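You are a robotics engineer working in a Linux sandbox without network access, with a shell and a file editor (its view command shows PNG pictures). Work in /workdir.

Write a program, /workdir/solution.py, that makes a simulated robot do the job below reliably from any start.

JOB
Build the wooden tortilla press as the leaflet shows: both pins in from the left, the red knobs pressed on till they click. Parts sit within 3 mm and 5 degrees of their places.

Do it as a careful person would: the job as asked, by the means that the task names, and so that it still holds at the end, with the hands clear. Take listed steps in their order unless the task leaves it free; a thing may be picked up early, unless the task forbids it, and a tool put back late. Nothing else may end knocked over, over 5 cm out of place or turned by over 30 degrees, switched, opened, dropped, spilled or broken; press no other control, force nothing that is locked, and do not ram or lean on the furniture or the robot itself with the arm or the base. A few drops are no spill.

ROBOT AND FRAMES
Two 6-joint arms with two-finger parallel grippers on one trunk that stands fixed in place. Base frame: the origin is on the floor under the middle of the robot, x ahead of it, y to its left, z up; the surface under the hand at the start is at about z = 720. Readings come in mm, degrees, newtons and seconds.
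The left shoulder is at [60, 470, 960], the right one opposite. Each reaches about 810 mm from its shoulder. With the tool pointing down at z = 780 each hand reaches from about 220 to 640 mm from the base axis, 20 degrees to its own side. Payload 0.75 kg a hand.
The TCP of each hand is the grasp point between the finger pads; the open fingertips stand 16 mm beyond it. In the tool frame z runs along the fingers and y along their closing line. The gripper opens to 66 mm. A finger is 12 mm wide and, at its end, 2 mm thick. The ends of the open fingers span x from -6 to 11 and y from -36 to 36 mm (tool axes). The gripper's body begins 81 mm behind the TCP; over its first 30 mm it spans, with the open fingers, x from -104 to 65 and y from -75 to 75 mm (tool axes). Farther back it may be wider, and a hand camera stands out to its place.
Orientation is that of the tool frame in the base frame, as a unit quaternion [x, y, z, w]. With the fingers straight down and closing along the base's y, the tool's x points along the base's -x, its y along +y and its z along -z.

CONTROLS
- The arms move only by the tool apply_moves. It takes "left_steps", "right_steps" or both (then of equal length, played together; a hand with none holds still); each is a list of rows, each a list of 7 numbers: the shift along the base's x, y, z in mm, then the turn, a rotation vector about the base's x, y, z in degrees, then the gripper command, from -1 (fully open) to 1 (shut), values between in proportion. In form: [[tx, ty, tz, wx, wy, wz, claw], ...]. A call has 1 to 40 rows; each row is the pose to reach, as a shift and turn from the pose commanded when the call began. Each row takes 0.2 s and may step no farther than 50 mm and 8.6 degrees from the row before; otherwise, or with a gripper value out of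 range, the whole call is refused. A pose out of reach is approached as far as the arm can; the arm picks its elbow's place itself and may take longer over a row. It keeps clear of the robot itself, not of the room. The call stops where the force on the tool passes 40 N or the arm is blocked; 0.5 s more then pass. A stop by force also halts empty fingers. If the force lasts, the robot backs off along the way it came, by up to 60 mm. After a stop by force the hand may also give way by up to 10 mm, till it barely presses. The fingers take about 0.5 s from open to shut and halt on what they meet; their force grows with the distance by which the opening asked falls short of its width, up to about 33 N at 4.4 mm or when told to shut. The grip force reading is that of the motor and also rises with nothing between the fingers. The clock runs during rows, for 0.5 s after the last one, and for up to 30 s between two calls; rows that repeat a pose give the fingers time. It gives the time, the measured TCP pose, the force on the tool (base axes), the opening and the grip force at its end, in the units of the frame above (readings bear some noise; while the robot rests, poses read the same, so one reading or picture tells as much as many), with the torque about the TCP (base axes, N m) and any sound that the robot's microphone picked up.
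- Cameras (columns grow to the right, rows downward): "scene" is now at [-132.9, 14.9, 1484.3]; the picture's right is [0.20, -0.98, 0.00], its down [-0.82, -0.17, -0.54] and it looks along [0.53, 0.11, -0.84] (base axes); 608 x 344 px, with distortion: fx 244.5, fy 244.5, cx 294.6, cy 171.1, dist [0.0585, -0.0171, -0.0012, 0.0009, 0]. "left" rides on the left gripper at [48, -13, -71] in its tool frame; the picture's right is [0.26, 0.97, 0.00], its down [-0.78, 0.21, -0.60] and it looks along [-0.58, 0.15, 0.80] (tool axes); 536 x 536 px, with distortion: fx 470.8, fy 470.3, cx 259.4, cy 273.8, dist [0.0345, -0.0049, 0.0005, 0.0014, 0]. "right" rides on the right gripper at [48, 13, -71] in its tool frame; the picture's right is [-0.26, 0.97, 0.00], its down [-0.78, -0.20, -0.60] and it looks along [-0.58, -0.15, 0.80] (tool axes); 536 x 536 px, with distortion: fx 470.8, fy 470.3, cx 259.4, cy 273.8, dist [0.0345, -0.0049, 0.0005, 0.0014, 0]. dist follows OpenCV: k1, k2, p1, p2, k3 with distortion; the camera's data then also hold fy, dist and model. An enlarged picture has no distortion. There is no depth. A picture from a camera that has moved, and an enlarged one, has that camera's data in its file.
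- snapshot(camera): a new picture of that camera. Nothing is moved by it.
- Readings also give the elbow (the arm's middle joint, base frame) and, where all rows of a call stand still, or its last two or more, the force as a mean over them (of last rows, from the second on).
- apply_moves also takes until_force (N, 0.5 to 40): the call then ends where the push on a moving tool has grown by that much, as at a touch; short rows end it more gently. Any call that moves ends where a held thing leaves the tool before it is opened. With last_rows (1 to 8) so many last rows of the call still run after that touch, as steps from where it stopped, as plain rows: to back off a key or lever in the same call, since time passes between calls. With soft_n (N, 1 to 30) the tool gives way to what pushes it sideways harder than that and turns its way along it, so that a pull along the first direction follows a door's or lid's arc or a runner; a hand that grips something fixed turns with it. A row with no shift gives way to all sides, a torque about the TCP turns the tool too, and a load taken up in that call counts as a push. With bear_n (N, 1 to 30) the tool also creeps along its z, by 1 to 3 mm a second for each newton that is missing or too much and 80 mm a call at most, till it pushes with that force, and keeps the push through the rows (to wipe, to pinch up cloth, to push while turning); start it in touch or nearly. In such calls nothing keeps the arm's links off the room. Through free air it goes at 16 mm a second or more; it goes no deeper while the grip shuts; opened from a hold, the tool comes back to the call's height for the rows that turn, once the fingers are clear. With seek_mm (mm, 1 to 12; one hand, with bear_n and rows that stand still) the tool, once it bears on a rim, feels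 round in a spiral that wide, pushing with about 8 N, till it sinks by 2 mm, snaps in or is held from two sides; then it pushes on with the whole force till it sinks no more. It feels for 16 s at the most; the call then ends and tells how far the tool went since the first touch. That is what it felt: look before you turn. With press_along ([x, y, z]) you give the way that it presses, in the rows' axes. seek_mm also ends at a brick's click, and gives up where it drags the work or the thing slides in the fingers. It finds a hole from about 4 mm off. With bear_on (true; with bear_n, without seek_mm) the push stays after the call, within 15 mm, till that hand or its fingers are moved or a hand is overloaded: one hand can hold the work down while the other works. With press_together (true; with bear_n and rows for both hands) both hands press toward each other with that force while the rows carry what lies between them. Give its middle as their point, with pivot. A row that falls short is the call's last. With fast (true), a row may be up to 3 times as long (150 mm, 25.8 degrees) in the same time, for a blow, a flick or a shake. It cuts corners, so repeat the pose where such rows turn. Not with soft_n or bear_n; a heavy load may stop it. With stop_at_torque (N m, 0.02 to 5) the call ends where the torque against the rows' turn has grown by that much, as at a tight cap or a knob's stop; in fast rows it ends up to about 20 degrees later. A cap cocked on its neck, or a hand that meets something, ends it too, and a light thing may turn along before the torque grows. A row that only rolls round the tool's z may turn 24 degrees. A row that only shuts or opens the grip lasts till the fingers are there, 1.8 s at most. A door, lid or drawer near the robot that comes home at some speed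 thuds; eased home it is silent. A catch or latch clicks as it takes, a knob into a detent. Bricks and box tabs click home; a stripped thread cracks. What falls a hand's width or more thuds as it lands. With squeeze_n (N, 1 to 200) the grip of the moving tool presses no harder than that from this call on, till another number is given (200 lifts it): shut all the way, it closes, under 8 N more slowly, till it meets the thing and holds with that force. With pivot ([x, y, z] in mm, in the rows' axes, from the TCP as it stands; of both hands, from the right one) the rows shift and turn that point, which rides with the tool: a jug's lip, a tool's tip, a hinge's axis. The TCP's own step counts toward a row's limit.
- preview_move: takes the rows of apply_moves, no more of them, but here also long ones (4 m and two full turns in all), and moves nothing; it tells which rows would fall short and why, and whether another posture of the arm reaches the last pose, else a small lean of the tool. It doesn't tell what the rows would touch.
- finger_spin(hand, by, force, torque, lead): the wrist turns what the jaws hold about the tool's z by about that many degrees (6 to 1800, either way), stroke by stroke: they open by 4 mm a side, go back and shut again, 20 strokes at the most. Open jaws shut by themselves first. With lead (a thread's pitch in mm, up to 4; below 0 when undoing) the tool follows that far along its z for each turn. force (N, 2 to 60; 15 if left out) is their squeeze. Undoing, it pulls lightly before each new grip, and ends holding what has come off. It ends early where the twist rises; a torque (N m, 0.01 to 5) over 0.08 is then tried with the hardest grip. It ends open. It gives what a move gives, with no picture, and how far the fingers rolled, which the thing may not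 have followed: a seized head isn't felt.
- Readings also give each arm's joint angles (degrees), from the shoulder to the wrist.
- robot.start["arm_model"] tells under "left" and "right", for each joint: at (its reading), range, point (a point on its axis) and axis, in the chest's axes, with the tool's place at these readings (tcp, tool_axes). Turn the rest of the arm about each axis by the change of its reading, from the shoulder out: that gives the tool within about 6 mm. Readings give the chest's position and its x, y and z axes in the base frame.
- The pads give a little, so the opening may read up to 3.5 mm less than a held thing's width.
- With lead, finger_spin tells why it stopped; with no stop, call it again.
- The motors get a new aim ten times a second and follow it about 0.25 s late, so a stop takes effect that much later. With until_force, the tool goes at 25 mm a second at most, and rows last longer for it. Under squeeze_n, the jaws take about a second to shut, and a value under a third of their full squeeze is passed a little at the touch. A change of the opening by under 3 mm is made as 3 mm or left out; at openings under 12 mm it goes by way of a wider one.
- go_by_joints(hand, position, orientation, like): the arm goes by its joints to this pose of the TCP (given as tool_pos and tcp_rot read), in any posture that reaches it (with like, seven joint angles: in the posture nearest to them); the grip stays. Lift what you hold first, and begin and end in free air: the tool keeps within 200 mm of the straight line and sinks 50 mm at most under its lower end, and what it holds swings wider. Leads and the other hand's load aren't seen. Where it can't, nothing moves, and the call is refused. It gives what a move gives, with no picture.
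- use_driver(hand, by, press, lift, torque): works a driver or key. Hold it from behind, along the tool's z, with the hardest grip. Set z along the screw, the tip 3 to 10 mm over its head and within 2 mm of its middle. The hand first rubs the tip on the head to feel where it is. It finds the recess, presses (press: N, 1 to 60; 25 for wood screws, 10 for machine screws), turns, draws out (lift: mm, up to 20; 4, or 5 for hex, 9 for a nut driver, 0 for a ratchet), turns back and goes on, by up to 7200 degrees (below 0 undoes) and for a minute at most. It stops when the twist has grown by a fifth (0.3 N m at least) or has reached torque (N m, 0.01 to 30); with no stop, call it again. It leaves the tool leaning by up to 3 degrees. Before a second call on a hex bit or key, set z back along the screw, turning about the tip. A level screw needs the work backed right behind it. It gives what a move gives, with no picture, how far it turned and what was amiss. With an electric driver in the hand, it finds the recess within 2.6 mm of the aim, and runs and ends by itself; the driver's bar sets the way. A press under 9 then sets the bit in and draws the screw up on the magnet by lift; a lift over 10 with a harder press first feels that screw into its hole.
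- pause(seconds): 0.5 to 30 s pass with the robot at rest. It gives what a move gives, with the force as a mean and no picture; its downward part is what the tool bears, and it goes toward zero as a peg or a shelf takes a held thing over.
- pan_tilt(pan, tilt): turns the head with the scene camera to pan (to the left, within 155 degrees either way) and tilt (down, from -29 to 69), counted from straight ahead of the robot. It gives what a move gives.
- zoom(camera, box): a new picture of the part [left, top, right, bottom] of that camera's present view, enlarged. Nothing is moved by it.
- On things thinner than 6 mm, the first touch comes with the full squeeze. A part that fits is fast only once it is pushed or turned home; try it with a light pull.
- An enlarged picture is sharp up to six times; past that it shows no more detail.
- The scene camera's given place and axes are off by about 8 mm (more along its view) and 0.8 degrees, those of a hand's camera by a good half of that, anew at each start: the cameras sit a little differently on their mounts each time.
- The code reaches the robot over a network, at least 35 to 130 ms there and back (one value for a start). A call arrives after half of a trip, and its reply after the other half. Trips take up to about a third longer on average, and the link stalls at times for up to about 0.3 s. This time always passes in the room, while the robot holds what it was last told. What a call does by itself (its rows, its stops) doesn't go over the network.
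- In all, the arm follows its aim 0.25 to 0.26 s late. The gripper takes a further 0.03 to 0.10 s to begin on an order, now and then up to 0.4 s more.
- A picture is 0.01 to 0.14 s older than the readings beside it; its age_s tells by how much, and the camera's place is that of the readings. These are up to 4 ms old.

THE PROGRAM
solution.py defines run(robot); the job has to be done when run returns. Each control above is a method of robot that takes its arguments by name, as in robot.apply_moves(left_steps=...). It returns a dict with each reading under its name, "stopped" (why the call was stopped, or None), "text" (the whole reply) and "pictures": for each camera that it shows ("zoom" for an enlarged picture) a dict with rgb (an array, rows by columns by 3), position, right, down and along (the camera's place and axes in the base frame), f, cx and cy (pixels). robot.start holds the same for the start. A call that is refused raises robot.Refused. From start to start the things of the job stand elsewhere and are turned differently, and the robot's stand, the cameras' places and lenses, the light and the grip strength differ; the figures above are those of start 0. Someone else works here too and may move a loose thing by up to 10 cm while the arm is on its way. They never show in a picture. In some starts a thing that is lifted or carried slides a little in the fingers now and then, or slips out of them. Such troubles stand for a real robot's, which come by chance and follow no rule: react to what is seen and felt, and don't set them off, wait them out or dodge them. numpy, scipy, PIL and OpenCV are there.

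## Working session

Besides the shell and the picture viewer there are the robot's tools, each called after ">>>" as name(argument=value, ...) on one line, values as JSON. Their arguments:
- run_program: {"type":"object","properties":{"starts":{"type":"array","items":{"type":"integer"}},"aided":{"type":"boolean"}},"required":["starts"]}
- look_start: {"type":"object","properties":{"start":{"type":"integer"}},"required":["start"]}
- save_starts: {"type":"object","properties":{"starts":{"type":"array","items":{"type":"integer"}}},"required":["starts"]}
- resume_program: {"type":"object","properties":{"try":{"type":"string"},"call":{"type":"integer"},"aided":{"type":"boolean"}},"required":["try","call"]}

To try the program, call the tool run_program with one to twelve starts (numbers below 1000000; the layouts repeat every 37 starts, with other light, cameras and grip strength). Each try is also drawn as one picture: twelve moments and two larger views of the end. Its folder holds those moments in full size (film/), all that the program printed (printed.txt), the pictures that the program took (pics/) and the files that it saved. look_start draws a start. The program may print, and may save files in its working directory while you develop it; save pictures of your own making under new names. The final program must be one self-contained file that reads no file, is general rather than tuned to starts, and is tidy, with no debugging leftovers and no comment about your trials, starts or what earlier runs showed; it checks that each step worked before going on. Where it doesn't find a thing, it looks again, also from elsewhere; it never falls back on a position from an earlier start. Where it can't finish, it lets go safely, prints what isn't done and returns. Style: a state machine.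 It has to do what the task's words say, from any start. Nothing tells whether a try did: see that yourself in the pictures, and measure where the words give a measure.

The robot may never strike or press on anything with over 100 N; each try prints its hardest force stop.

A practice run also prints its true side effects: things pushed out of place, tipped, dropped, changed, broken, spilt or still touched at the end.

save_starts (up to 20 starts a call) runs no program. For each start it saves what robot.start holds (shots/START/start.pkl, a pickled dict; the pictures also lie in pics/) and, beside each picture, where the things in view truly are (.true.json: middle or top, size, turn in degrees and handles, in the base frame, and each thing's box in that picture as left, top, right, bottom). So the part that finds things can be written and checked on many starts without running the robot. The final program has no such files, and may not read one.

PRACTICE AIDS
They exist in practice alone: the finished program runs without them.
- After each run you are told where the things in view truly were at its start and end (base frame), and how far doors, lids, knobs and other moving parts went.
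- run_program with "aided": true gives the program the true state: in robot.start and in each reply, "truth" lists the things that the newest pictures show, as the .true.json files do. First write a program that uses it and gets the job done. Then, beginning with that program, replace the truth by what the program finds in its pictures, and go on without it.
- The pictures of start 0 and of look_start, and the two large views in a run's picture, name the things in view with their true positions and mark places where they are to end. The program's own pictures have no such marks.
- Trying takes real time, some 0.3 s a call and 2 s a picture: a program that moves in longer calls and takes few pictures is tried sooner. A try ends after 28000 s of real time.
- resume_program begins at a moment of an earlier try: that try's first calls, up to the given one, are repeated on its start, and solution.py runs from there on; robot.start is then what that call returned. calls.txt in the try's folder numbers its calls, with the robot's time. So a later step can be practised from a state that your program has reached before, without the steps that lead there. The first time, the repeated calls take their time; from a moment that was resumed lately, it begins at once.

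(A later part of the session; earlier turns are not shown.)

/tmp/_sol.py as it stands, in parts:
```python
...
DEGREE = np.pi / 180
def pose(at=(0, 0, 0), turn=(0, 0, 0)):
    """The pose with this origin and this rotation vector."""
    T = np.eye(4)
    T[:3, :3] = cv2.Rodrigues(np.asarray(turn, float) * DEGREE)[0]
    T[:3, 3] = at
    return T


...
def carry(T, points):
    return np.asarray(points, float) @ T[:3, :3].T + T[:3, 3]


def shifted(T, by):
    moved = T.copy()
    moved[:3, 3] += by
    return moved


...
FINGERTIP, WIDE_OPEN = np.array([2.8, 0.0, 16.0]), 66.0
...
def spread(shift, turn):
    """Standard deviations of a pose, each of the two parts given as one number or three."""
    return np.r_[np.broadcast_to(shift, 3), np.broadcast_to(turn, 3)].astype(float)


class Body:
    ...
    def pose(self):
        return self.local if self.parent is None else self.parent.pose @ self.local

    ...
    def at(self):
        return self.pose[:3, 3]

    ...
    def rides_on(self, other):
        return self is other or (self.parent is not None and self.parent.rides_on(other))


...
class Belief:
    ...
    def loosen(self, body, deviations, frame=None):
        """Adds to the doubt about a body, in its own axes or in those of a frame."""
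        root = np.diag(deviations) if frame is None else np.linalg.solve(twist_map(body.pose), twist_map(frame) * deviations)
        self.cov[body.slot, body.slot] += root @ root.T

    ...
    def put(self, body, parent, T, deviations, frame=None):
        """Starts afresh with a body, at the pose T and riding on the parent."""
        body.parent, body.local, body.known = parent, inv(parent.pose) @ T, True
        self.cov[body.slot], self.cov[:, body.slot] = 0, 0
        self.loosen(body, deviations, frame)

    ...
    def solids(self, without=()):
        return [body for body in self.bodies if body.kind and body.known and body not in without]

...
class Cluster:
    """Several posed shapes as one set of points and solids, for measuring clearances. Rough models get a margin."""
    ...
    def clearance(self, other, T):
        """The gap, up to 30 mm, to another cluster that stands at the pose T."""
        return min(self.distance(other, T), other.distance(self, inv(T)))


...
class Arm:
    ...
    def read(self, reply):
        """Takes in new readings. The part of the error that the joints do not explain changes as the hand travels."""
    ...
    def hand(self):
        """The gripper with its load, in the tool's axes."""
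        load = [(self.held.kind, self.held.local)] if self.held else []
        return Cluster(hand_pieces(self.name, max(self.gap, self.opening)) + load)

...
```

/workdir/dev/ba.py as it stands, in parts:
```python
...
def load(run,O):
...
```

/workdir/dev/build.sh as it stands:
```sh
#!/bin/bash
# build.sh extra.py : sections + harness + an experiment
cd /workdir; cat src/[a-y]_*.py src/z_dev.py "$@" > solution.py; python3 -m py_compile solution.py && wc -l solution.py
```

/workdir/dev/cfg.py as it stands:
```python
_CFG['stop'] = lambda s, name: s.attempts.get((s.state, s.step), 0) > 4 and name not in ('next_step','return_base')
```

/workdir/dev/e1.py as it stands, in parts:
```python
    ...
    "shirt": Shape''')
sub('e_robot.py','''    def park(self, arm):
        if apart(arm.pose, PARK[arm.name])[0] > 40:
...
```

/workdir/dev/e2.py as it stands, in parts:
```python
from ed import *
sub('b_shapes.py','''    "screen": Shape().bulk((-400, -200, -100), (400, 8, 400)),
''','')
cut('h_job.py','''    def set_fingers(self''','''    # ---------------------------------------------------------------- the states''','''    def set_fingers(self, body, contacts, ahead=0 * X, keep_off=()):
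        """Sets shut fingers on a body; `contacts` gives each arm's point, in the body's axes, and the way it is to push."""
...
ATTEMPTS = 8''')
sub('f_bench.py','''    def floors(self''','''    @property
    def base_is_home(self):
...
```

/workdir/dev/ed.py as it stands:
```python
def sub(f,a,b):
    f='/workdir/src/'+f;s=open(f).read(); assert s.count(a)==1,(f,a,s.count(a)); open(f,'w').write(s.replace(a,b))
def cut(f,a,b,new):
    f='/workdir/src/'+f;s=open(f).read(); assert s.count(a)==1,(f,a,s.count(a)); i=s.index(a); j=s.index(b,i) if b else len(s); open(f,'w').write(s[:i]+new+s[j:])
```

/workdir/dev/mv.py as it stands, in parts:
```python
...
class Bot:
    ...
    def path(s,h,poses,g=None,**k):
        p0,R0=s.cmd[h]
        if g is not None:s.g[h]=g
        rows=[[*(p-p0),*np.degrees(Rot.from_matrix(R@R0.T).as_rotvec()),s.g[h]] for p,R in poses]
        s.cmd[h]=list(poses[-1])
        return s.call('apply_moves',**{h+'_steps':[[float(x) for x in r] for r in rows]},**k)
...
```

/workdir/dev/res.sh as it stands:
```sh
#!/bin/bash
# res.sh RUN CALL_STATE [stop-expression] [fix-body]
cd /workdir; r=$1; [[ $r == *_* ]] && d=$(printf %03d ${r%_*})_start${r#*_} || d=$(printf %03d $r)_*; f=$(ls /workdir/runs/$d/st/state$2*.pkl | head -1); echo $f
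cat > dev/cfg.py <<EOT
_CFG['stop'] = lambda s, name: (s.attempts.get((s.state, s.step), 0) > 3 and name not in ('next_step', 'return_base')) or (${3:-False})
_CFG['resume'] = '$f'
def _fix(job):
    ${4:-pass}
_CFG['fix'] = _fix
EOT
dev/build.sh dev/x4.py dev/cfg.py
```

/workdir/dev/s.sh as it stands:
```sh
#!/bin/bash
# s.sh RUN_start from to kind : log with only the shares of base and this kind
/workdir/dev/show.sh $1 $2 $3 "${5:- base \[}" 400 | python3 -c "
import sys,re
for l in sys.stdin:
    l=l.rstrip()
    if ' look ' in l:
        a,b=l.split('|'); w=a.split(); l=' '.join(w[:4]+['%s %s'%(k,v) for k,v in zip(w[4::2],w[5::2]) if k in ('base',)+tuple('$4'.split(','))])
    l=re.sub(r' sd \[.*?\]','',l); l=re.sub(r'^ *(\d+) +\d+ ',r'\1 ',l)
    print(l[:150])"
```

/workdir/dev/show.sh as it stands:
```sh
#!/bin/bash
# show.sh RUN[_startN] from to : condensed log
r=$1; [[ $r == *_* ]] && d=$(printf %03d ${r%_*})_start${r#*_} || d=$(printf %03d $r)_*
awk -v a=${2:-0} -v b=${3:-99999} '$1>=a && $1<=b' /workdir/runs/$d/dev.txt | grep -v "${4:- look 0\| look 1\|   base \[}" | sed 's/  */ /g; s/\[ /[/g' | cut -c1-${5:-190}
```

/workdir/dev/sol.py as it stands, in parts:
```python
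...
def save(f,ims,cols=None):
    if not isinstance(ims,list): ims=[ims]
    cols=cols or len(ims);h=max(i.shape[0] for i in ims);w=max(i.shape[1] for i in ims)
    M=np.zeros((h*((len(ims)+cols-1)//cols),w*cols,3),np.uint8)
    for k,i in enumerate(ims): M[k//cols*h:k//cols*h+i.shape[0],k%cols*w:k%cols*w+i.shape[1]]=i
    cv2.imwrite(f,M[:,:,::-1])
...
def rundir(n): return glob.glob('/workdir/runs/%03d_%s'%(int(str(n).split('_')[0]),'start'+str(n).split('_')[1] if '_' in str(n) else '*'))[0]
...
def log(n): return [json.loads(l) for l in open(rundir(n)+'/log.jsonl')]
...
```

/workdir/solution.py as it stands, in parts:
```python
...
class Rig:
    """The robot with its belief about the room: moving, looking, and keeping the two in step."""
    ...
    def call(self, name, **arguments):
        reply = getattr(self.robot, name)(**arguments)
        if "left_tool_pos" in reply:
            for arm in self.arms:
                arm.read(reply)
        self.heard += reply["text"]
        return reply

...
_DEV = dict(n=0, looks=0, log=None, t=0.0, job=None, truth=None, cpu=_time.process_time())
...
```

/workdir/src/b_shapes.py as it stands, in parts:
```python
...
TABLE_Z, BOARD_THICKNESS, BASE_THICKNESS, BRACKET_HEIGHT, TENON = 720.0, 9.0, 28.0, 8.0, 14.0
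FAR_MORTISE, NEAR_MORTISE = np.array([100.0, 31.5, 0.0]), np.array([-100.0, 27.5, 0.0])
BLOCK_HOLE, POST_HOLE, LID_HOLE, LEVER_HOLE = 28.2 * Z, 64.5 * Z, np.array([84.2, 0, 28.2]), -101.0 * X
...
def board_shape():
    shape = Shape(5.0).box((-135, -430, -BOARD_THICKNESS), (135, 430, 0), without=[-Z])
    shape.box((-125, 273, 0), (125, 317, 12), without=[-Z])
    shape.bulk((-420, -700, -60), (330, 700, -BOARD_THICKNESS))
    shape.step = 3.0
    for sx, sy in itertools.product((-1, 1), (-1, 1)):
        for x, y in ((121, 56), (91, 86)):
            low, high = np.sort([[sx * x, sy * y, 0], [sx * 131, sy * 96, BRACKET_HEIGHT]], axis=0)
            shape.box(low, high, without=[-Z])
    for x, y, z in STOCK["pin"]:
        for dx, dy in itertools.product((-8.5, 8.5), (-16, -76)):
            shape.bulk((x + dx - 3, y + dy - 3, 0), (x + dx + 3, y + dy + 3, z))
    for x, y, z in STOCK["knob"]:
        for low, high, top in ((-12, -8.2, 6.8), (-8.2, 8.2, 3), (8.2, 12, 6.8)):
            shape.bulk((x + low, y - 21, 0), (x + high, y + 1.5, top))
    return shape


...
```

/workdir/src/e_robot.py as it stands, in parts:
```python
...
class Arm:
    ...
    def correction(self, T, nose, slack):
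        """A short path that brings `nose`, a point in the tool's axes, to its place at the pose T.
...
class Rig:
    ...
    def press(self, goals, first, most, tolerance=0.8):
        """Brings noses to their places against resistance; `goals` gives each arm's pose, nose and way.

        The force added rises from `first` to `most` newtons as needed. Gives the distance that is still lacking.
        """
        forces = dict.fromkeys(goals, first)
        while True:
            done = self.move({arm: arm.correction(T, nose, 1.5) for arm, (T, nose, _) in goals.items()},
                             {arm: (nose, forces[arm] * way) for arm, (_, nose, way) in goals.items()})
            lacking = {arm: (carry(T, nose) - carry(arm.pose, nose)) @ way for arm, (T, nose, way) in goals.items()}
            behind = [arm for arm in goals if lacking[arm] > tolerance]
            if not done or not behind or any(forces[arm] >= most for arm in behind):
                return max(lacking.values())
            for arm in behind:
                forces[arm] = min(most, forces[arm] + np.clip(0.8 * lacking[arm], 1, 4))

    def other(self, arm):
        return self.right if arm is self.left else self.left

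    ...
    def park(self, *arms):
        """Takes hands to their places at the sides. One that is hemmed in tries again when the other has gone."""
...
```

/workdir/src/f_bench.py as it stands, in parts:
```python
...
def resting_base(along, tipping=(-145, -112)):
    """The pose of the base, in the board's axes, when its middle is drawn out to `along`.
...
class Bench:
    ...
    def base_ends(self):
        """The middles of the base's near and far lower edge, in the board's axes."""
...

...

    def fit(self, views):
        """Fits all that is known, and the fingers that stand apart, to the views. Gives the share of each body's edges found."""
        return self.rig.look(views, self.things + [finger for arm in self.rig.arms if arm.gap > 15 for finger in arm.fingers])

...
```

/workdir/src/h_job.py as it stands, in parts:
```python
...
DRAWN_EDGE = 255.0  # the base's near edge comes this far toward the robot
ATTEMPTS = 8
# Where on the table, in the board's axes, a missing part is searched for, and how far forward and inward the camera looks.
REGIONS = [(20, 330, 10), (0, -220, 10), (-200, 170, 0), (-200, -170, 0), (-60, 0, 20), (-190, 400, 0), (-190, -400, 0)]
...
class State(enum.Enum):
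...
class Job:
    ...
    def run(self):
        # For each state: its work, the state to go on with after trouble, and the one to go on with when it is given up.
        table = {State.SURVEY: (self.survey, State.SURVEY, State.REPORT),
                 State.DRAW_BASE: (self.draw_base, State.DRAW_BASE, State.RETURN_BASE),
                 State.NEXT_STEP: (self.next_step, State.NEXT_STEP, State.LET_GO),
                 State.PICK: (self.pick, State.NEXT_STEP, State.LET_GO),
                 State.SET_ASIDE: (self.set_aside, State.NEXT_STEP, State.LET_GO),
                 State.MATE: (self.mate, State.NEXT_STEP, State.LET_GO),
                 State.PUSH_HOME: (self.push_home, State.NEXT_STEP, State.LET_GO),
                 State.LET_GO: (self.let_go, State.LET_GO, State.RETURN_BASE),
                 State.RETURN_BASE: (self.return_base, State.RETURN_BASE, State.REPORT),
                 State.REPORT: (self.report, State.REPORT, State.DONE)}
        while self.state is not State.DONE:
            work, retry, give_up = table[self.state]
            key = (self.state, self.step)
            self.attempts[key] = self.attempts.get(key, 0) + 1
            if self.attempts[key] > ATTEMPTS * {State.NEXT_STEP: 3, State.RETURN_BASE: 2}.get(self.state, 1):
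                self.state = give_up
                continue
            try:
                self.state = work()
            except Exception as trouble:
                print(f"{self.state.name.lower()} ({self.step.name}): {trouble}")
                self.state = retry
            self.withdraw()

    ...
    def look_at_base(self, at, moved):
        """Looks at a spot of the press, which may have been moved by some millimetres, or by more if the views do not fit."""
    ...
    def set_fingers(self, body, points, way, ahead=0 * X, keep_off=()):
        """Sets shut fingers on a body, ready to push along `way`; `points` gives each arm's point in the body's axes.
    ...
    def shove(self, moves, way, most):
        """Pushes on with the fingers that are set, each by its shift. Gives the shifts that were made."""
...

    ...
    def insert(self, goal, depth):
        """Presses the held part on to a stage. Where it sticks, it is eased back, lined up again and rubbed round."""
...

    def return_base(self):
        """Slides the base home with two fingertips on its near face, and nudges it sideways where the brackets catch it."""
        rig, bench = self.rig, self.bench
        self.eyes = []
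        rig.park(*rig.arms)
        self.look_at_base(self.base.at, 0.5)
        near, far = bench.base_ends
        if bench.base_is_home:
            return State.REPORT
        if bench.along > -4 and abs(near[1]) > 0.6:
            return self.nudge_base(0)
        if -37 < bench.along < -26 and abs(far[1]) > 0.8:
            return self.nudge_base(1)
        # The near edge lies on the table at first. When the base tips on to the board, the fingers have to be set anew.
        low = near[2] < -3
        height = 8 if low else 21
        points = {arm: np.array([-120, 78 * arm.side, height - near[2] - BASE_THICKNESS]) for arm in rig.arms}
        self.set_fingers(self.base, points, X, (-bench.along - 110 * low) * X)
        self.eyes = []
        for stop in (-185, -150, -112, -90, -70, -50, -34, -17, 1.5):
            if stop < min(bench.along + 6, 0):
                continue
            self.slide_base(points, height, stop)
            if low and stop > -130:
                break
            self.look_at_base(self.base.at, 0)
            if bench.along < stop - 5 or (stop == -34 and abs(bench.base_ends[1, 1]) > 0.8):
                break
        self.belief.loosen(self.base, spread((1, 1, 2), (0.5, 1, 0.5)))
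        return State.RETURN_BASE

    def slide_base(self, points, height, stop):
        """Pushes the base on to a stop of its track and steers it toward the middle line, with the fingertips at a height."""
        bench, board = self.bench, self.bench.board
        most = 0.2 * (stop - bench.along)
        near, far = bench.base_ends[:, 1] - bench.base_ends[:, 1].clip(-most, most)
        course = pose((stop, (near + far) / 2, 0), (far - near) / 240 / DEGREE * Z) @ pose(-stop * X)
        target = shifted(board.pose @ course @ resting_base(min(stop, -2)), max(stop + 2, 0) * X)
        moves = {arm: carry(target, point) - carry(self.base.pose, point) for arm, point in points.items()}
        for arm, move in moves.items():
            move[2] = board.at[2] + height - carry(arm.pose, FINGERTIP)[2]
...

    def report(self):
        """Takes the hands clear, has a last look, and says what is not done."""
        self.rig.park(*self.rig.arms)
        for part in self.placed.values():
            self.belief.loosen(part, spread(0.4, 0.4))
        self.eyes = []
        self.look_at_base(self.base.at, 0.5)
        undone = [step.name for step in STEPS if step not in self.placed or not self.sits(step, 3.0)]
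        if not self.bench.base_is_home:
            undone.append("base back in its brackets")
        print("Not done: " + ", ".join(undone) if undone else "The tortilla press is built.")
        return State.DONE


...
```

View /workdir/m.png

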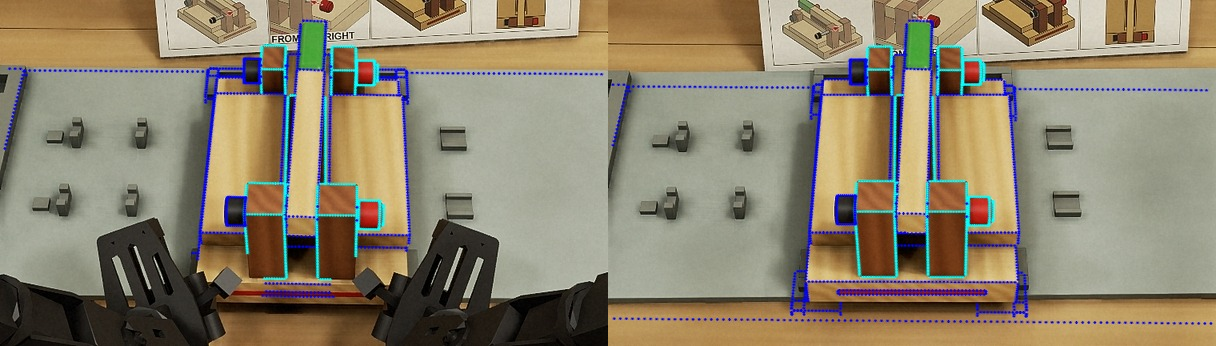

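```bash
cd /workdir; cat > dev/t_stop.py <<'E'
from sol import *
for s,a,b in ((2,736,744),(44,696,705),(43,676,682),(3,690,706)):
    print(s)
    for d in log('30_%d'%s):
        if a<=d['n']<=b and d['name']=='apply_moves':
            print(' ',d['n'],*('%s q %s F %s'%(k[0],np.round(d['arms'][k]['q']).astype(int).tolist(),np.round(d[k+'_contact_force']).astype(int).tolist()) for k in('left','right')),'STOP' if d['stopped'] else '')
E
cd dev; python3 t_stop.py; cd ..; dev/show.sh 30_3 625 712 ' look \| placed\|truth-b\| base ' 150 | grep 'press\|===' | head -40
```

```text
2
  737 l q [61, 38, 97, -28, 28, 86] F [-12, 16, 5] r q [40, 33, 128, 125, 30, 8] F [-11, -6, 9] 
  738 l q [61, 38, 98, -28, 29, 86] F [2, -11, -5] r q [40, 33, 128, 125, 30, 7] F [0, 2, -8] 
  739 l q [61, 38, 98, -27, 28, 85] F [-1, -6, -5] r q [40, 32, 128, 125, 30, 7] F [5, 3, -10] 
  740 l q [61, 38, 97, -27, 29, 85] F [-8, 4, -5] r q [40, 32, 128, 125, 30, 7] F [0, 1, -9] 
  741 l q [61, 38, 97, -27, 28, 86] F [-5, -4, -4] r q [40, 32, 128, 125, 30, 8] F [0, 2, -9] 
  743 l q [61, 39, 96, -25, 29, 83] F [-2, 3, -1] r q [39, 33, 127, 122, 31, 9] F [1, 0, -1] STOP
44
  696 l q [64, 34, 106, -21, 17, 86] F [-5, 8, -3] r q [47, 31, 134, 136, 30, -1] F [4, 4, -11] 
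  697 l q [62, 34, 105, -18, 17, 81] F [-11, 13, 6] r q [45, 31, 131, 130, 30, 3] F [-16, -9, 14] 
  698 l q [61, 34, 104, -18, 17, 81] F [-6, 4, 7] r q [45, 31, 131, 130, 30, 2] F [-12, -6, 11] 
  700 l q [59, 36, 101, -15, 17, 77] F [-7, 6, 6] r q [42, 32, 128, 125, 30, 6] F [-16, -8, 14] 
  701 l q [59, 36, 101, -15, 18, 77] F [0, -6, -2] r q [42, 32, 128, 123, 30, 6] F [-21, -14, 13] 
  702 l q [59, 36, 101, -15, 18, 77] F [2, -7, -3] r q [41, 33, 127, 124, 29, 6] F [-16, -7, 10] 
  704 l q [59, 36, 101, -12, 18, 73] F [1, 0, -2] r q [39, 33, 126, 120, 30, 9] F [-10, -5, 9] STOP
43
  676 l q [43, 34, 123, 129, 29, 10] F [-6, 1, 0] r q [60, 35, 104, -33, 23, 92] F [-3, 5, -7] 
  678 l q [41, 35, 120, 124, 29, 14] F [-14, 9, 9] r q [58, 36, 102, -30, 23, 87] F [-12, -11, 6] 
  679 l q [40, 35, 120, 123, 29, 15] F [-11, 7, 7] r q [58, 36, 102, -30, 24, 86] F [-13, -11, 5] 
  681 l q [39, 36, 119, 119, 29, 17] F [5, -3, -2] r q [57, 37, 100, -27, 24, 83] F [4, 5, -1] STOP
3
  691 l q [63, 38, 113, -97, 33, -104] F [-5, 8, 7] r q [64, 32, 109, -81, 35, -118] F [-2, -5, 6] 
  692 l q [63, 38, 112, -97, 33, -104] F [-5, 6, 3] r q [64, 32, 109, -81, 35, -118] F [-3, -5, 4] 
  693 l q [63, 38, 112, -97, 33, -104] F [-2, 4, 2] r q [64, 39, 108, -89, 35, -107] F [-4, -11, 8] 
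  694 l q [63, 38, 112, -97, 33, -104] F [-2, 4, 2] r q [64, 39, 108, -89, 35, -107] F [-4, -4, 1] 
  698 l q [63, 38, 112, -97, 33, -104] F [-6, 9, 7] r q [63, 40, 107, -90, 35, -107] F [-6, -10, 7] 
  699 l q [61, 39, 110, -97, 33, -107] F [-9, 11, 6] r q [62, 41, 105, -89, 35, -109] F [-10, -12, 7] 
  700 l q [61, 39, 110, -97, 33, -107] F [-6, 2, 0] r q [62, 41, 105, -89, 35, -109] F [0, 4, -2] 
  701 l q [61, 39, 109, -96, 33, -108] F [-8, 8, -2] r q [62, 41, 105, -89, 35, -109] F [-4, -5, 2] 
  703 l q [60, 41, 107, -96, 33, -111] F [-11, 11, 8] r q [60, 42, 103, -88, 35, -112] F [-12, -12, 7] 
  704 l q [60, 41, 107, -95, 33, -111] F [-7, 4, -3] r q [60, 42, 102, -88, 35, -112] F [-11, -11, 8] 
  705 l q [59, 41, 107, -95, 33, -111] F [-4, -3, -4] r q [60, 42, 102, -88, 35, -112] F [-10, -11, 7] 
 625 957 ===== return_base lever knob 2 cpu 246
 643 1017 press 2 calls l miss [0.7 -0.2 1.4] F [4.8 -7.9 -12.1] r miss [1.1 -0.3 1. ] F [1.8 9.7 -4.5]
 647 1023 press 4 calls l miss [-1.2 -0.9 0.8] F [-0.9 3.8 -7.4] r miss [0. -2. -1.2] F [-6.1 3.8 9.3]
 650 1027 press 2 calls l miss [-2.3 0. -0.7] F [-12.9 13.1 14.4] r miss [-0.7 -1.9 -2.9] F [-14. -13. 10.1]
 653 1030 press 2 calls l miss [-0.7 -0. -0.6] F [-14.6 13.3 12.6] r miss [-0.2 -1. -2.8] F [-14.9 -13.6 8.7]
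 657 1035 press 3 calls l miss [-3. -0.7 -0.7] F [6.3 -6.3 -8.9] r miss [-0.6 -2. -2.4] F [-12.8 -7.4 10.2]
 660 1041 ===== return_base lever knob 3 cpu 268
 672 1068 press 2 calls r miss [1.1 -0.4 -0. ] F [-9.5 -6.5 4.6]
 678 1075 press 6 calls r miss [-0.7 0.4 -0.5] F [-10.6 -13.4 5.3]
 681 1078 ===== return_base lever knob 4 cpu 274
 698 1130 press 1 calls l miss [-0. -1.3 1.2] F [-6.4 9.2 6.8] r miss [0.7 1.9 0.5] F [-5.5 -9.7 7. ]
 701 1135 press 3 calls l miss [-0.2 0.4 -0.3] F [-7.8 7.9 -2.3] r miss [-0.8 -0.3 -0.7] F [-4.4 -5.3 2.1]
 705 1140 press 3 calls l miss [-0.5 -0.7 0.8] F [-4. -2.9 -3.6] r miss [-0.7 0.2 -0.9] F [-10.1 -11. 7.1]
 708 1145 ===== return_base lever knob 5 cpu 289
```

```bash
cd /workdir; cat > dev/t_stop.py <<'E'
from sol import *
import sol,sys
sys.modules['sol']=sol
ims=[]
for s,n,side in ((2,743,'right'),(44,704,'right'),(43,681,'left')):
    f=[f for f in sorted(glob.glob(rundir('30_%d'%s)+'/st/look*')) if int(os.path.basename(f)[4:8])<=n][-1]
    job,views,*_=pickle.load(open(f,'rb')); arm=getattr(job.rig,side)
    print(s,os.path.basename(f),'tool',arm.pose[:3,3],'z',arm.pose[:3,2],'x',arm.pose[:3,0],'board',job.bench.board.at)
    for b in job.belief.solids():
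        if not b.rides_on(arm.tool):
            c=Cluster([(b.kind,b.pose)]).clearance(arm.hand(),arm.pose)
            if c<15: print('   ',b.kind,round(c,1))
    ims.append(views[0].rgb)
    d=[d for d in log('30_%d'%s) if d['n']==n][0]; print('   ',d['stopped'],d['args'])
save('/workdir/m.png',ims[:2])
E
cd dev; python3 t_stop.py
```

```text
2 look0742_142.pkl tool [ 343.7  -133.45  758.28] z [ 0.18  0.69 -0.7 ] x [-0.09  0.72  0.69] board [539.57 -43.54 728.52]
    base -0.8
    stopped in row 6 (right hand): the force on the tool passed its limit at 42 N (the readings are from after the stop); the commanded pose is now the measured one {'left_steps': 8, 'right_steps': 8}
44 look0703_120.pkl tool [ 340.98 -129.54  760.55] z [ 0.19  0.69 -0.7 ] x [-0.09  0.72  0.69] board [530.71 -35.8  728.54]
    base -1.9
    stopped in row 5 (right hand): the force on the tool passed its limit at 47 N (the readings are from after the stop); the commanded pose is now the measured one {'left_steps': 7, 'right_steps': 7}
43 look0680_118.pkl tool [361.07 102.71 760.29] z [ 0.18 -0.71 -0.68] x [-0.06 -0.7   0.71] board [536.99  12.9  728.78]
    base -0.3
    stopped in row 6 (left hand): the force on the tool passed its limit at 40 N (the readings are from after the stop); the commanded pose is now the measured one {'left_steps': 6, 'right_steps': 6}
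```

View /workdir/m.png

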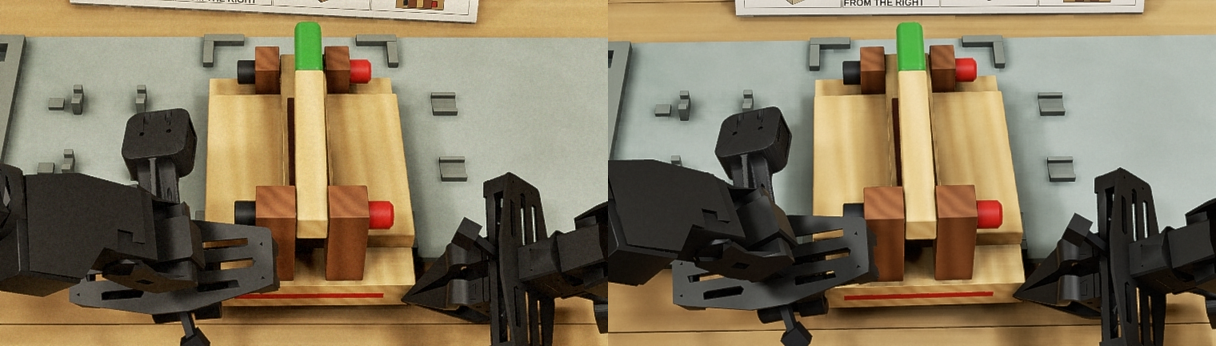

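```bash
cd /workdir; cat > dev/t_slide.py <<'E'
from sol import *
import re
for s in (12,52,5,44,53):
    L=log('30_%d'%s); txt=open(rundir('30_%d'%s)+'/dev.txt').read().split('\n')
    n0=[int(l.split()[0]) for l in txt if '===== return_base' in l]
    print('start',s)
    for l in txt:
        m=re.match(r' *(\d+) +\d+ +press (\d+) calls l miss \[(.*?)\] F .* r miss \[(.*?)\]',l)
        if m and n0[1]<int(m[1])<n0[2]:
            n,c=int(m[1]),int(m[2]); out=[]
            for k,g in (('left',m[3]),('right',m[4])):
                tip=lambda i: carry(np.array(L[i-1]['arms'][k]['true']),FINGERTIP)
                goal=tip(n)+np.array(g.split(),float)
                out.append(k[0]+' '+' '.join('%5.1f'%(goal-tip(i))[0] for i in range(n-c,n+1)).ljust(30)+' yz '+g)
            print('  ',n,' | '.join(out))
E
cd dev; python3 t_slide.py
```

```text
start 12
   652 l   5.9   1.9   0.8              yz  0.8 -1.8  1.5 | r   6.9   1.3  -0.3              yz -0.3  0.7  1.1
   655 l  18.8   4.8   3.5   0.5        yz  0.5  0.2 -0.4 | r  18.4   1.4  -0.1  -1.7        yz -1.7 -0.7 -0.7
   658 l  21.4   7.4  -1.6              yz -1.6 -0.1 -2.9 | r  19.6   2.0  -2.4              yz -2.4 -1.6 -1.3
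   661 l  19.3   5.8   0.5              yz  0.5  1.2 -4.1 | r  18.4   1.5  -2.1              yz -2.1 -0.1 -0.8
   665 l  16.8   4.1   2.3  -0.7        yz -0.7  1.1 -3.8 | r  14.4   0.2  -1.2  -2.2        yz -2.2  0.6 -0.8
start 52
   727 l   4.4   1.6   1.5              yz  1.5 -1.9  1.3 | r   3.9  -0.8  -0.5              yz -0.5 -0.4 -0.4
   730 l  18.2   4.2   1.6  -1.9        yz -1.9 -0.9 -0.7 | r  15.9   1.1  -0.8  -2.2        yz -2.2 -0.2 -0.8
   734 l  19.0   5.3   1.8   0.9        yz  0.9  0.7 -1.8 | r  18.1   2.3  -1.2  -1.5        yz -1.5 -0.4 -1. 
   737 l  21.2   7.1   0.3              yz  0.3  1.1 -4.6 | r  18.8  -0.6  -2.1              yz -2.1 -0.4 -0.1
   741 l  16.9   3.9   0.8  -2.0        yz -2.   1.8 -4.2 | r  14.9  -1.2  -3.4  -5.3        yz -5.3  1.1 -1.4
start 5
   672 l   5.4   2.0   0.5              yz  0.5 -1.4  1.3 | r   4.2  -0.5   0.5              yz 0.5 1.9 1.4
   675 l  18.5   2.0   1.1   0.2        yz  0.2 -1.2  0.9 | r  18.5   0.9  -0.3  -1.1        yz -1.1  1.1  1.4
   679 l  22.0   3.1   2.1  -2.4        yz -2.4 -1.7  0.3 | r  20.5   0.4  -0.5  -0.1        yz -0.1  2.1  2.9
   683 l  18.3   3.1   2.6  -2.8        yz -2.8 -1.4 -0.3 | r  17.4  -1.5  -0.3  -4.1        yz -4.1  2.   0.4
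   686 l  13.9   2.3  -1.2              yz -1.2 -0.  -0.9 | r  16.3   2.0  -2.9              yz -2.9  0.2 -0.5
start 44
   696 l   4.5   1.0   0.9              yz  0.9 -1.   1.4 | r   4.5   0.2   0.9              yz 0.9 0.5 1.4
   698 l  16.4   2.3  -3.2              yz -3.2  0.4 -1.5 | r  17.8   4.0  -1.3              yz -1.3 -2.  -2.3
   702 l  16.9   0.1  -0.2  -2.0        yz -2.  -0.9  0.5 | r  21.0   3.4   3.1  -5.0        yz -5.   0.6 -1.7
   706 l  17.6  16.4  16.4  16.4        yz 16.4  2.6  1.9 | r  15.4   7.8  13.0  13.2        yz 13.2  0.5 -0.4
start 53
   737 l   4.5   2.2   0.9              yz  0.9 -1.5  0.9 | r   3.3   0.1  -0.6              yz -0.6  0.8  1.3
   741 l  18.7   2.0   1.0   0.5  -0.9  yz -0.9  0.4 -0.5 | r  18.5   1.0   0.0  -0.6  -1.6  yz -1.6  2.5  2.5
   745 l  21.6   4.0   0.6   0.1        yz  0.1  1.2 -0.5 | r  19.5   0.2  -2.0  -2.4        yz -2.4  1.7  2. 
   748 l  19.8   3.7   0.3              yz  0.3  1.4 -0.1 | r  17.7  -0.0  -2.4              yz -2.4  1.4  0.8
   751 l  16.1   3.6   0.3              yz  0.3  2.1 -0.5 | r  13.5   0.1  -2.7              yz -2.7  1.1  0.1
```

```bash
cd /workdir; cat > /tmp/e3.py <<'E'
import sys; sys.path.insert(0,'/workdir/dev')
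from ed import *
cut('e_robot.py','''        forces = dict.fromkeys(goals, first)''','''    def other(self, arm)''','''        forces, behind = dict.fromkeys(goals, first), goals
        while True:
            done = self.move({arm: arm.correction(T, nose, 1.5) for arm, (T, nose, _) in behind.items()},
                             {arm: (nose, forces[arm] * way) for arm, (_, nose, way) in behind.items()})
            lacking = {arm: (carry(T, nose) - carry(arm.pose, nose)) @ way for arm, (T, nose, way) in goals.items()}
            behind = {arm: goal for arm, goal in goals.items() if lacking[arm] > tolerance}
            if not done or not behind or any(forces[arm] >= most for arm in behind):
                return max(lacking.values())
            for arm in behind:
                forces[arm] = min(most, forces[arm] + np.clip(0.8 * lacking[arm], 1, 4) / len(goals))

''')
cut('h_job.py','''    def return_base(self):''','''    def report(self):''','''    def return_base(self):
        """Slides the base home with two fingertips on its near face, and nudges it sideways where a bracket is in its way."""
        rig, bench = self.rig, self.bench
        self.eyes = []
        rig.park(*rig.arms)
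        self.look_at_board()
        if bench.base_is_home:
            return State.REPORT
        if hitch := bench.hitch():
            return self.nudge_base(*hitch)
        # The near edge lies on the table at first. When the base tips on to the board, the fingers have to be set anew.
        edge = bench.base_ends[0, 2]
        low, height = (True, 8) if edge < -3 else (False, 21)
        points = {arm: np.array([-120, 78 * arm.side, height - edge - BASE_THICKNESS]) for arm in rig.arms}
        self.set_fingers(self.base, points, X, (-bench.along - 110 * low) * X)
        self.eyes = []
        for stop in TRACK:
            if stop < min(bench.along + 2.5, 0):
                continue
            self.slide_base(points, height, stop)
            if low and stop > -130:
                break
            self.look_at_board()
            if bench.along < stop - 3 or bench.hitch():
                break
        self.belief.loosen(self.base, spread((1, 1, 2), (0.5, 1, 0.5)))
        return State.RETURN_BASE

    def look_at_board(self):
        """The board is not fixed, and a push on the base may move it."""
        self.belief.loosen(self.bench.board, spread((1.3, 1.3, 0), (0, 0, 0.2)))
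        self.look_at_base(self.base.at, 0.3)

    def slide_base(self, points, height, stop):
        """Pushes the base on to a stop of its track and steers it toward its course, with the fingertips at a height."""
        bench, board = self.bench, self.bench.board
        most, ends = 0.45 * max(stop - bench.along, 0), bench.base_ends[:, 1]
        near, far = ends + (bench.course(stop) - ends).clip(-most, most)
        course = pose((stop, (near + far) / 2, 0), (far - near) / 240 / DEGREE * Z) @ pose(-stop * X)
        target = shifted(board.pose @ course @ resting_base(min(stop, -2)), max(stop + 2, 0) * X)
        moves = {arm: carry(target, point) - carry(self.base.pose, point) for arm, point in points.items()}
        for arm, move in moves.items():
            move[2] = board.at[2] + height - carry(arm.pose, FINGERTIP)[2]
        lacking = np.mean([moves[arm] - made for arm, made in self.shove(moves, X, 7).items()], axis=0)
        self.belief.put(self.base, board, shifted(target, -lacking[0] * X), spread((2.5, 2.5, 2), (0.5, 1.5, 1)))

    def nudge_base(self, end, aim):
        """Pushes the base's near (0) or far (1) end sideways to a place, as long as it gives way."""
        side = np.sign(self.bench.base_ends[end, 1] - aim)
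        arm, way = self.rig.left if side > 0 else self.rig.right, -side * Y
        self.set_fingers(self.base, {arm: ((-60, 55)[end], 85 * side, -13)}, way)
        errors = [np.inf, np.inf]
        while 0.45 < (error := (self.bench.base_ends[end, 1] - aim) * side) < errors[-2] - 0.3:
            errors.append(error)
            made = self.shove({arm: min(0.65 * error, 5) * way}, way, 9)[arm] @ way
            self.belief.loosen(self.base, spread((0.5, 0.5 + abs(made) / 2, 1.5), (0.5, 0.7, 0.2 + abs(made) / 4)))
            self.look_at_board()
        return State.RETURN_BASE

''')
sub('h_job.py','''ATTEMPTS = 8
''','''TRACK = (-185, -150, -112, -90, -70, -55, -45, -38, -33, -28, -22, -17, -10, -4, 0.3)  # the base's stops on its way back
ATTEMPTS = 8
''')
sub('h_job.py','State.RETURN_BASE: 2}','State.RETURN_BASE: 3}')
sub('f_bench.py','''    def fit(self, views):''','''    def base_corners(self):
        """The side to which the base is turned, and how far its leading and its trailing far corner are between the brackets."""
        corners = carry(self.base.local, [(120, 85, -BASE_THICKNESS), (120, -85, -BASE_THICKNESS)])[:, 0] - BRACKET_END
        return 1 if corners[1] > corners[0] else -1, corners.max(), corners.min()

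    def course(self, along):
        """Where the base's near and far end should be, sideways, when it has slid back this far.

        The far brackets leave a millimetre of play. So the base comes up askew, one corner goes in with room to spare,
        and the far end bears toward that corner's bracket while the other corner goes in.
        """
        side, _, trailing = self.base_corners()
        return np.zeros(2) if trailing > 3 else side * np.array([-18, np.interp(along, (-38, -20), (4, -4))])

    def hitch(self):
        """The end of the base (0 near, 1 far) that has to go sideways before the base can slide on, and to where; or None."""
        (side, leading, trailing), (near, far) = self.base_corners(), self.base_ends[:, 1]
        if trailing > 3:
            return (0, 0.0) if abs(near) > (1.4 if self.along < -1.5 else 0.5) else None
        if leading > 1.5:
            return (1, -1.0 * side) if trailing > -3 and far * side > 0.5 else None
        aim = np.clip((leading - trailing) / 3 - 1, 0, 3)
        return (1, aim * side) if leading > -5 and not -0.6 - 0.8 * aim < far * side - aim < 0.6 + 1.5 * aim else None

    def fit(self, views):''')
sub('b_shapes.py','''FAR_MORTISE, NEAR''','''BRACKET_END = 91.0
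FAR_MORTISE, NEAR''')
sub('b_shapes.py','((121, 56), (91, 86))','((121, 56), (BRACKET_END, 86))')
E
python3 /tmp/e3.py; dev/s.sh 30_11 420 720 lever,post | grep -v 'look\|settle' | cut -c1-130 | head -70
```

```text
420 ===== mate lever 1 cpu 140
422 watch True nose [209.1 -192.1 -51.4] ang 5.4 F [8.8 6.2 -7.9] gap 23.4
423 travel l [295. 152.1 928.3] miss 4.2 0.8 q [33. 9. 110. 46. 65. -48.]
424 travel r [361.8 9.7 877.1] miss 1.5 0.1 q [64. 40. 63. -20. 69. 67.]
427 watch True nose [-1.7 -0.6 60.3] ang 1.0 F [2.2 4.2 5.5] gap 23.4
434 watch True nose [-0.1 0.1 37.3] ang 1.0 F [9.8 21.2 -5.7] gap 23.4
450 watch True nose [-1.8 -0.4 35.5] ang 17.5 F [-9. -17.6 -0.1] gap 23.4
461 press 1 calls r miss [-0.6 -0.9 -0.2] F [2.3 5.3 0.1]
464 watch True nose [0.6 0.7 18.4] ang 0.2 F [2.3 5.3 0.1] gap 23.4
468 press 1 calls r miss [0.2 2.8 5. ] F [-11.4 -22.6 0.8]
469 press 1 calls r miss [-0.4 0.4 1.7] F [11. 24.8 -4.5]
472 watch True nose [0.3 -0.3 3. ] ang 1.1 F [11. 24.8 -4.5] gap 23.4
476 press 1 calls r miss [1.4 0.2 0.6] F [-5.3 -11.6 5.4]
479 watch True nose [-1.2 -0.3 -0.2] ang 0.9 F [-5.3 -11.6 5.4] gap 23.4
480 grip r 38 -> 38.5
485 grip r 0 -> 23.4
489 grip r 38 -> 38.5
493 grip r 0 -> 23.4
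497 grip r 38 -> 38.5
504 released [0.6 0.1 64.8] [-0. 0. 0.3]
504 ===== next_step lever 1 cpu 171
504 placed lever [0.6 0.1 64.8] [-0. 0. 0.3] misfit [-0.1 0.6 0.3]
504 ===== pick lever pin 1 cpu 171
504 plan pin [625.6 196.6 739.4] left cost 0.7+1.9 z [0.26, -0.24, -0.93] open 36 tip [0. 7.6 -1.4]
505 travel r [325.1 -469.8 979.3] miss 5.9 1.6 q [0. -17. 121. -2. 75. -2.]
506 travel l [614.3 256.5 765.6] miss 5.4 0.5 q [18. 48. 71. 14. 42. -77.]
508 ===== pick lever pin 2 cpu 180
508 plan pin [622.1 196.4 740.3] left cost 0.8+1.9 z [0.23, -0.27, -0.93] open 36 tip [0. 7.6 -1.4]
509 travel l [613. 255.4 767.9] miss 3.3 0.3 q [18. 48. 70. 17. 44. -83.]
515 grip l 0 -> 20.6
516 ===== mate lever pin 1 cpu 188
518 watch False nose [351.2 183.3 -82.3] ang 7.4 F [7.5 -2.3 -7.9] gap 20.6
519 travel r [270.7 -43.2 860.9] miss 8.0 0.8 q [44. 24. 118. 87. 48. -14.]
532 press 1 calls r miss [-0.8 0.2 -0.4] F [-9.4 -9.5 4.9]
533 travel l [268.3 180.9 813.9] miss 5.6 1.0 q [41. 12. 126. 38. 38. -75.]
536 watch True nose [0.5 126.7 6.6] ang 4.8 F [3.7 -1.9 4.9] gap 20.6
543 watch True nose [-0.4 103.4 -0.7] ang 0.3 F [11.6 -10.3 -5.7] gap 20.6
547 press 1 calls l miss [0.7 1.4 -0.4] F [-8.3 11.1 2.7]
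548 press 1 calls l miss [-0.3 -0. -0.3] F [-8.7 9.8 2.3]
549 press 1 calls l miss [-1.5 -0.4 -1.3] F [-8.1 9.4 2.1]
551 watch True nose [2. 80.8 -0.3] ang 0.9 F [-8.1 9.4 2.1] gap 20.6
552 press 1 calls l miss [-1. 0.1 -0.9] F [-1.8 1.6 -10.7]
553 press 1 calls l miss [-0.1 0.4 -0.4] F [-8.7 12.2 0.7]
554 press 1 calls l miss [1.1 -0. 0.3] F [-8.4 12.2 0.3]
555 press 1 calls l miss [-0.4 -0.7 1.1] F [-9.6 12.2 1.8]
557 watch True nose [0.2 52.7 1. ] ang 0.1 F [-9.6 12.2 1.8] gap 20.6
558 press 1 calls l miss [-0.4 1.2 -1.2] F [-5.2 7.7 3.5]
559 press 1 calls l miss [1.4 0.4 -0.5] F [-8.9 12.3 4.5]
560 press 1 calls l miss [0.7 0.8 -0.8] F [-8.4 13.6 1.7]
561 press 1 calls l miss [-0.2 1. -1.1] F [-6.9 11.5 3.7]
563 watch True nose [0.3 18.2 -3.5] ang 1.0 F [-6.9 11.5 3.7] gap 20.6
564 press 1 calls l miss [1. -0.5 1.4] F [-4.8 11.4 4.4]
565 press 1 calls l miss [-0.4 0.5 1.1] F [-9. 13.5 1.4]
567 watch True nose [-0.4 0.3 -4.7] ang 0.5 F [-9. 13.5 1.4] gap 20.6
568 grip l 30 -> 30.8
571 released [-99.9 43. 66.3] [-0.1 -0. 0. ]
572 ===== next_step lever pin 1 cpu 208
572 placed lever pin [-99.9 43. 66.3] [-0.1 -0. 0. ] misfit [0.5 0.6 0.1]
572 ===== pick lever knob 1 cpu 208
572 plan knob [623.8 -122.1 739. ] right cost 3.3+3.9 z [0.7, -0.02, -0.71] open 33 tip [0. -9.5 1.5]
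573 travel l [328.7 469.8 978.3] miss 4.5 1.3 q [-0. -16. 119. 2. 74. -0.]
574 travel r [600.2 -124.5 762.1] miss 3.0 0.3 q [42. 54. 71. -60. 34. 83.]
583 grip r 0 -> 18.2
584 ===== mate lever knob 1 cpu 219
586 watch True nose [347.2 -84.5 -71.5] ang 2.0 F [11.6 9.2 -9.9] gap 18.2
586 ===== set_aside lever knob 1 cpu 220
587 travel r [543.7 -119.4 779.2] miss 2.8 0.4 q [40. 52. 59. -14. 58. 43.]
592 watch True nose [269.4 -80.6 -55. ] ang 0.3 F [-20.9 -15.5 2.6] gap 18.2
597 watch True nose [268.8 -79.8 -85.2] ang 0.2 F [-19.1 -16.9 4.2] gap 18.2
599 press 2 calls r miss [-1.7 -0.1 -4.8] F [-23.8 -20.3 12.6]
```

View /workdir/runs/030_start11/film.png

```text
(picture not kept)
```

```bash
cd /workdir; dev/s.sh 30_11 476 560 lever | grep  'look\|SOUND\|travel' | cut -c1-130 | head -30; grep -c . runs/030_start11/calls.txt; sed -n '500,506p;519p' runs/030_start11/calls.txt | cut -c1-200; ls runs/030_start11/ov | awk -F_ '$1>495 && $1<530' | tr '\n' ' '; dev/show.sh 30_11 630 720 | grep '=====\|placed\|SOUND'
```

```text
479 look 0479_082 base 0.93 lever 0.79
483 look 0483_083 base 0.89 lever 0.75
492 look 0492_084 base 0.89 lever 0.78
500 look 0500_085 base 0.90 lever 0.75
504 look 0504_086 base 0.89 lever 0.72
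505 travel r [325.1 -469.8 979.3] miss 5.9 1.6 q [0. -17. 121. -2. 75. -2.]
506 travel l [614.3 256.5 765.6] miss 5.4 0.5 q [18. 48. 71. 14. 42. -77.]
508 look 0508_087 base 0.84 lever 0.63
509 travel l [613. 255.4 767.9] miss 3.3 0.3 q [18. 48. 70. 17. 44. -83.]
511 look 0511_088 base 0.85 lever 0.71
518 look 0518_089 base 0.84 lever 0.10
518 look 0518_090 base 0.87 lever 0.10
519 travel r [270.7 -43.2 860.9] miss 8.0 0.8 q [44. 24. 118. 87. 48. -14.]
522 look 0522_091 base 0.90 lever 0.51
531 look 0531_092 base 0.89 lever 0.48
533 travel l [268.3 180.9 813.9] miss 5.6 1.0 q [41. 12. 126. 38. 38. -75.]
536 look 0536_093 base 0.89 lever 0.53
543 look 0543_094 base 0.89 lever 0.53
551 look 0551_095 base 0.89 lever 0.48
557 look 0557_096 base 0.83 lever 0.51
557 look 0557_097 base 0.89 lever 0.51
720
500 729.7 s zoom
501 733.3 s apply_moves
502 733.4 s zoom
503 733.5 s zoom
504 733.6 s zoom
505 748.9 s apply_moves
506 753.0 s apply_moves
519 784.5 s apply_moves
0500_085.jpg 0504_086.jpg 0508_087.jpg 0511_088.jpg 0518_089.jpg 0518_090.jpg 0522_091.jpg  657 992 SOUND heard: snap
 668 1004 ===== next_step lever knob 2 cpu 257
 668 1004 placed lever knob [-100.4 -48.1 63.9] [1.2 0.1 -0.5] misfit [-0.3 0.9 1.3]
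 668 1004 ===== push_home lever pin 1 cpu 257
 681 1028 ===== next_step lever pin 2 cpu 266
 681 1028 placed lever knob [-99.8 -47.4 62.9] [1. 0. -0.2] misfit [-1. 1.1 1. ]
 681 1028 ===== push_home lever pin 2 cpu 266
 693 1048 ===== next_step lever pin 3 cpu 276
 693 1048 placed lever knob [-99.9 -46.6 62.9] [1. 0. -0.3] misfit [-1.4 1.2 1. ]
 693 1048 ===== push_home lever pin 3 cpu 276
 705 1066 ===== next_step lever pin 4 cpu 284
 705 1066 placed lever knob [-100.1 -46.6 63. ] [1.3 0. -0.4] misfit [-1.7 1.2 1.4]
 705 1066 ===== push_home lever pin 4 cpu 284
 720 1088 ===== next_step lever pin 5 cpu 291
 720 1088 placed lever knob [-100.2 -47.1 63.3] [1.8 0. -0.1] misfit [-1.7 1.3 1.8]
 720 1088 ===== push_home lever pin 5 cpu 291
```

```bash
cd /workdir; python3 - <<'E'
import cv2,numpy as np
a=[cv2.imread('runs/030_start11/ov/%s.jpg'%n) for n in ('0504_086','0508_087','0511_088','0518_089')]
print([x.shape for x in a])
cv2.imwrite('m.png',np.vstack([np.hstack([x[:346,:608] for x in a[:2]]),np.hstack([x[:346,:608] for x in a[2:]])]))
E
cat > dev/t_x.py <<'E'
from sol import *
L=log('30_11')
for d in L[500:518]:
    if d['name']=='apply_moves': print(d['n'],d['t'],d['args'],*('%s %s q %s gap %.0f'%(k[0],np.array(d['arms'][k]['true'])[:3,3].round(0),np.round(d['arms'][k]['q']).astype(int).tolist(),d[k+'_finger_gap']) for k in('left','right')))
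E
cd dev; python3 t_x.py
```

```text
[(536, 1680, 3), (536, 1144, 3), (536, 1144, 3), (536, 1144, 3)]
501 733.3 {'right_steps': 7} l [304. 156. 942.] q [33, 10, 110, 46, 65, -48] gap 66 r [353.   9. 871.] q [65, 41, 66, -20, 65, 69] gap 38
505 748.9 {'right_steps': 28} l [304. 156. 942.] q [33, 10, 110, 46, 65, -48] gap 66 r [ 327. -470.  995.] q [0, -17, 121, -2, 75, -2] gap 38
506 753.0 {'left_steps': 17} l [610. 258. 781.] q [18, 48, 71, 14, 42, -77] gap 36 r [ 327. -470.  995.] q [0, -17, 121, -2, 75, -2] gap 38
509 762.5 {'left_steps': 3} l [609. 257. 784.] q [18, 48, 70, 17, 44, -83] gap 36 r [ 325. -470.  995.] q [0, -17, 121, -2, 75, -2] gap 38
512 764.8 {'left_steps': 3} l [611. 257. 785.] q [18, 48, 69, 17, 44, -83] gap 36 r [ 325. -470.  995.] q [0, -17, 121, -2, 75, -2] gap 38
513 766.8 {'left_steps': 7} l [617. 247. 758.] q [18, 53, 65, 17, 43, -83] gap 36 r [ 325. -470.  995.] q [0, -17, 121, -2, 75, -2] gap 38
514 768.0 {'left_steps': 3} l [619. 247. 754.] q [18, 54, 65, 17, 43, -83] gap 36 r [ 325. -470.  995.] q [0, -17, 121, -2, 75, -2] gap 38
515 769.4 {'left_steps': 4} l [619. 247. 754.] q [18, 54, 65, 17, 43, -83] gap 21 r [ 325. -470.  995.] q [0, -17, 121, -2, 75, -2] gap 38
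516 771.6 {'left_steps': 8} l [616. 247. 784.] q [18, 50, 65, 16, 47, -82] gap 21 r [ 325. -470.  995.] q [0, -17, 121, -2, 75, -2] gap 38
```

View /workdir/m.png

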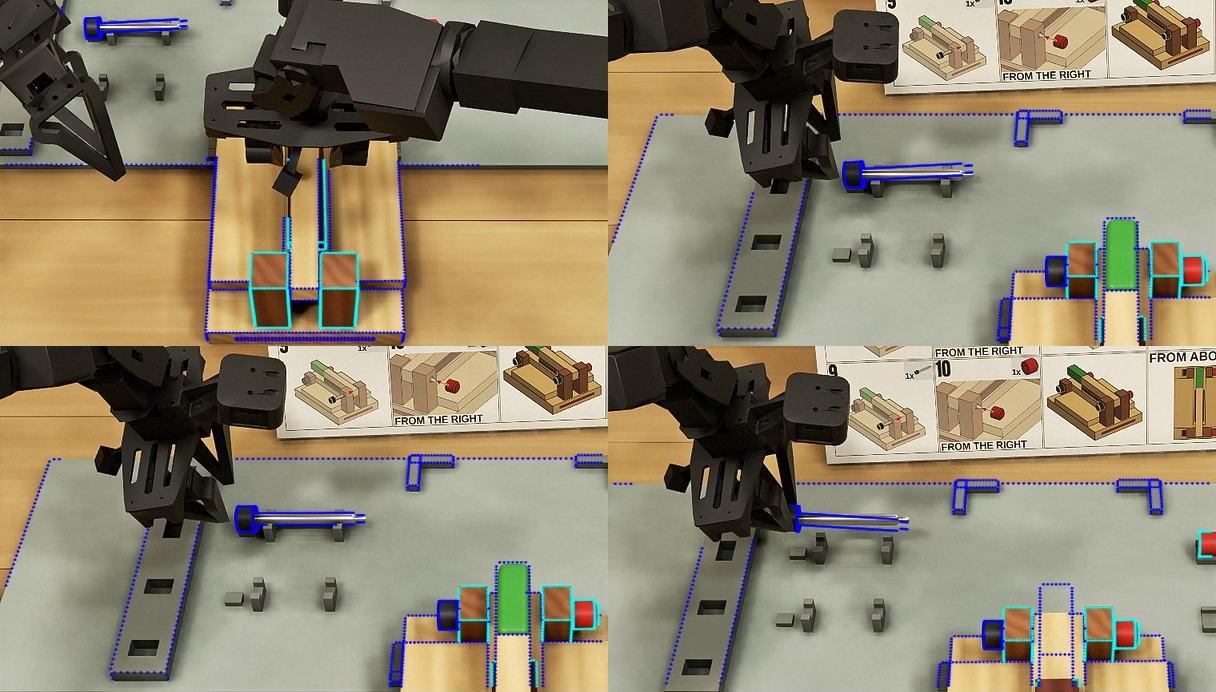

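```bash
cd /workdir; dev/res.sh 30_11 0508_pick "name=='mate'" >/dev/null; cat >> solution.py <<'E'
_send = Rig.send
def _lever(s):
    r = s.call('zoom', camera='scene', box=[0, 0, 608, 344])
    th = r['truth']['things'] if isinstance(r['truth'], dict) else r['truth']
    print('%.1f' % r.get('t', _DEV['t']), s.left.pose[:3, 3].round(0), round(s.left.gap), [(t['centre'], t.get('yaw'), t.get('tilt')) for t in th if t['name'] == 'press lever'])
def _slow(s, plans):
    for k in range(0, max(map(len, plans.values())), 2):
        ok = _send(s, {arm: poses[k:k + 2] for arm, poses in plans.items()}); _lever(s)
    return ok
Rig.send = _slow
E
python3 -c "
import ast;ast.parse(open('solution.py').read());print('ok')"; grep -n "resume'\] =" solution.py
```

```text
ok
2607:_CFG['resume'] = '/workdir/runs/030_start11/st/state0508_pick.pkl'
```

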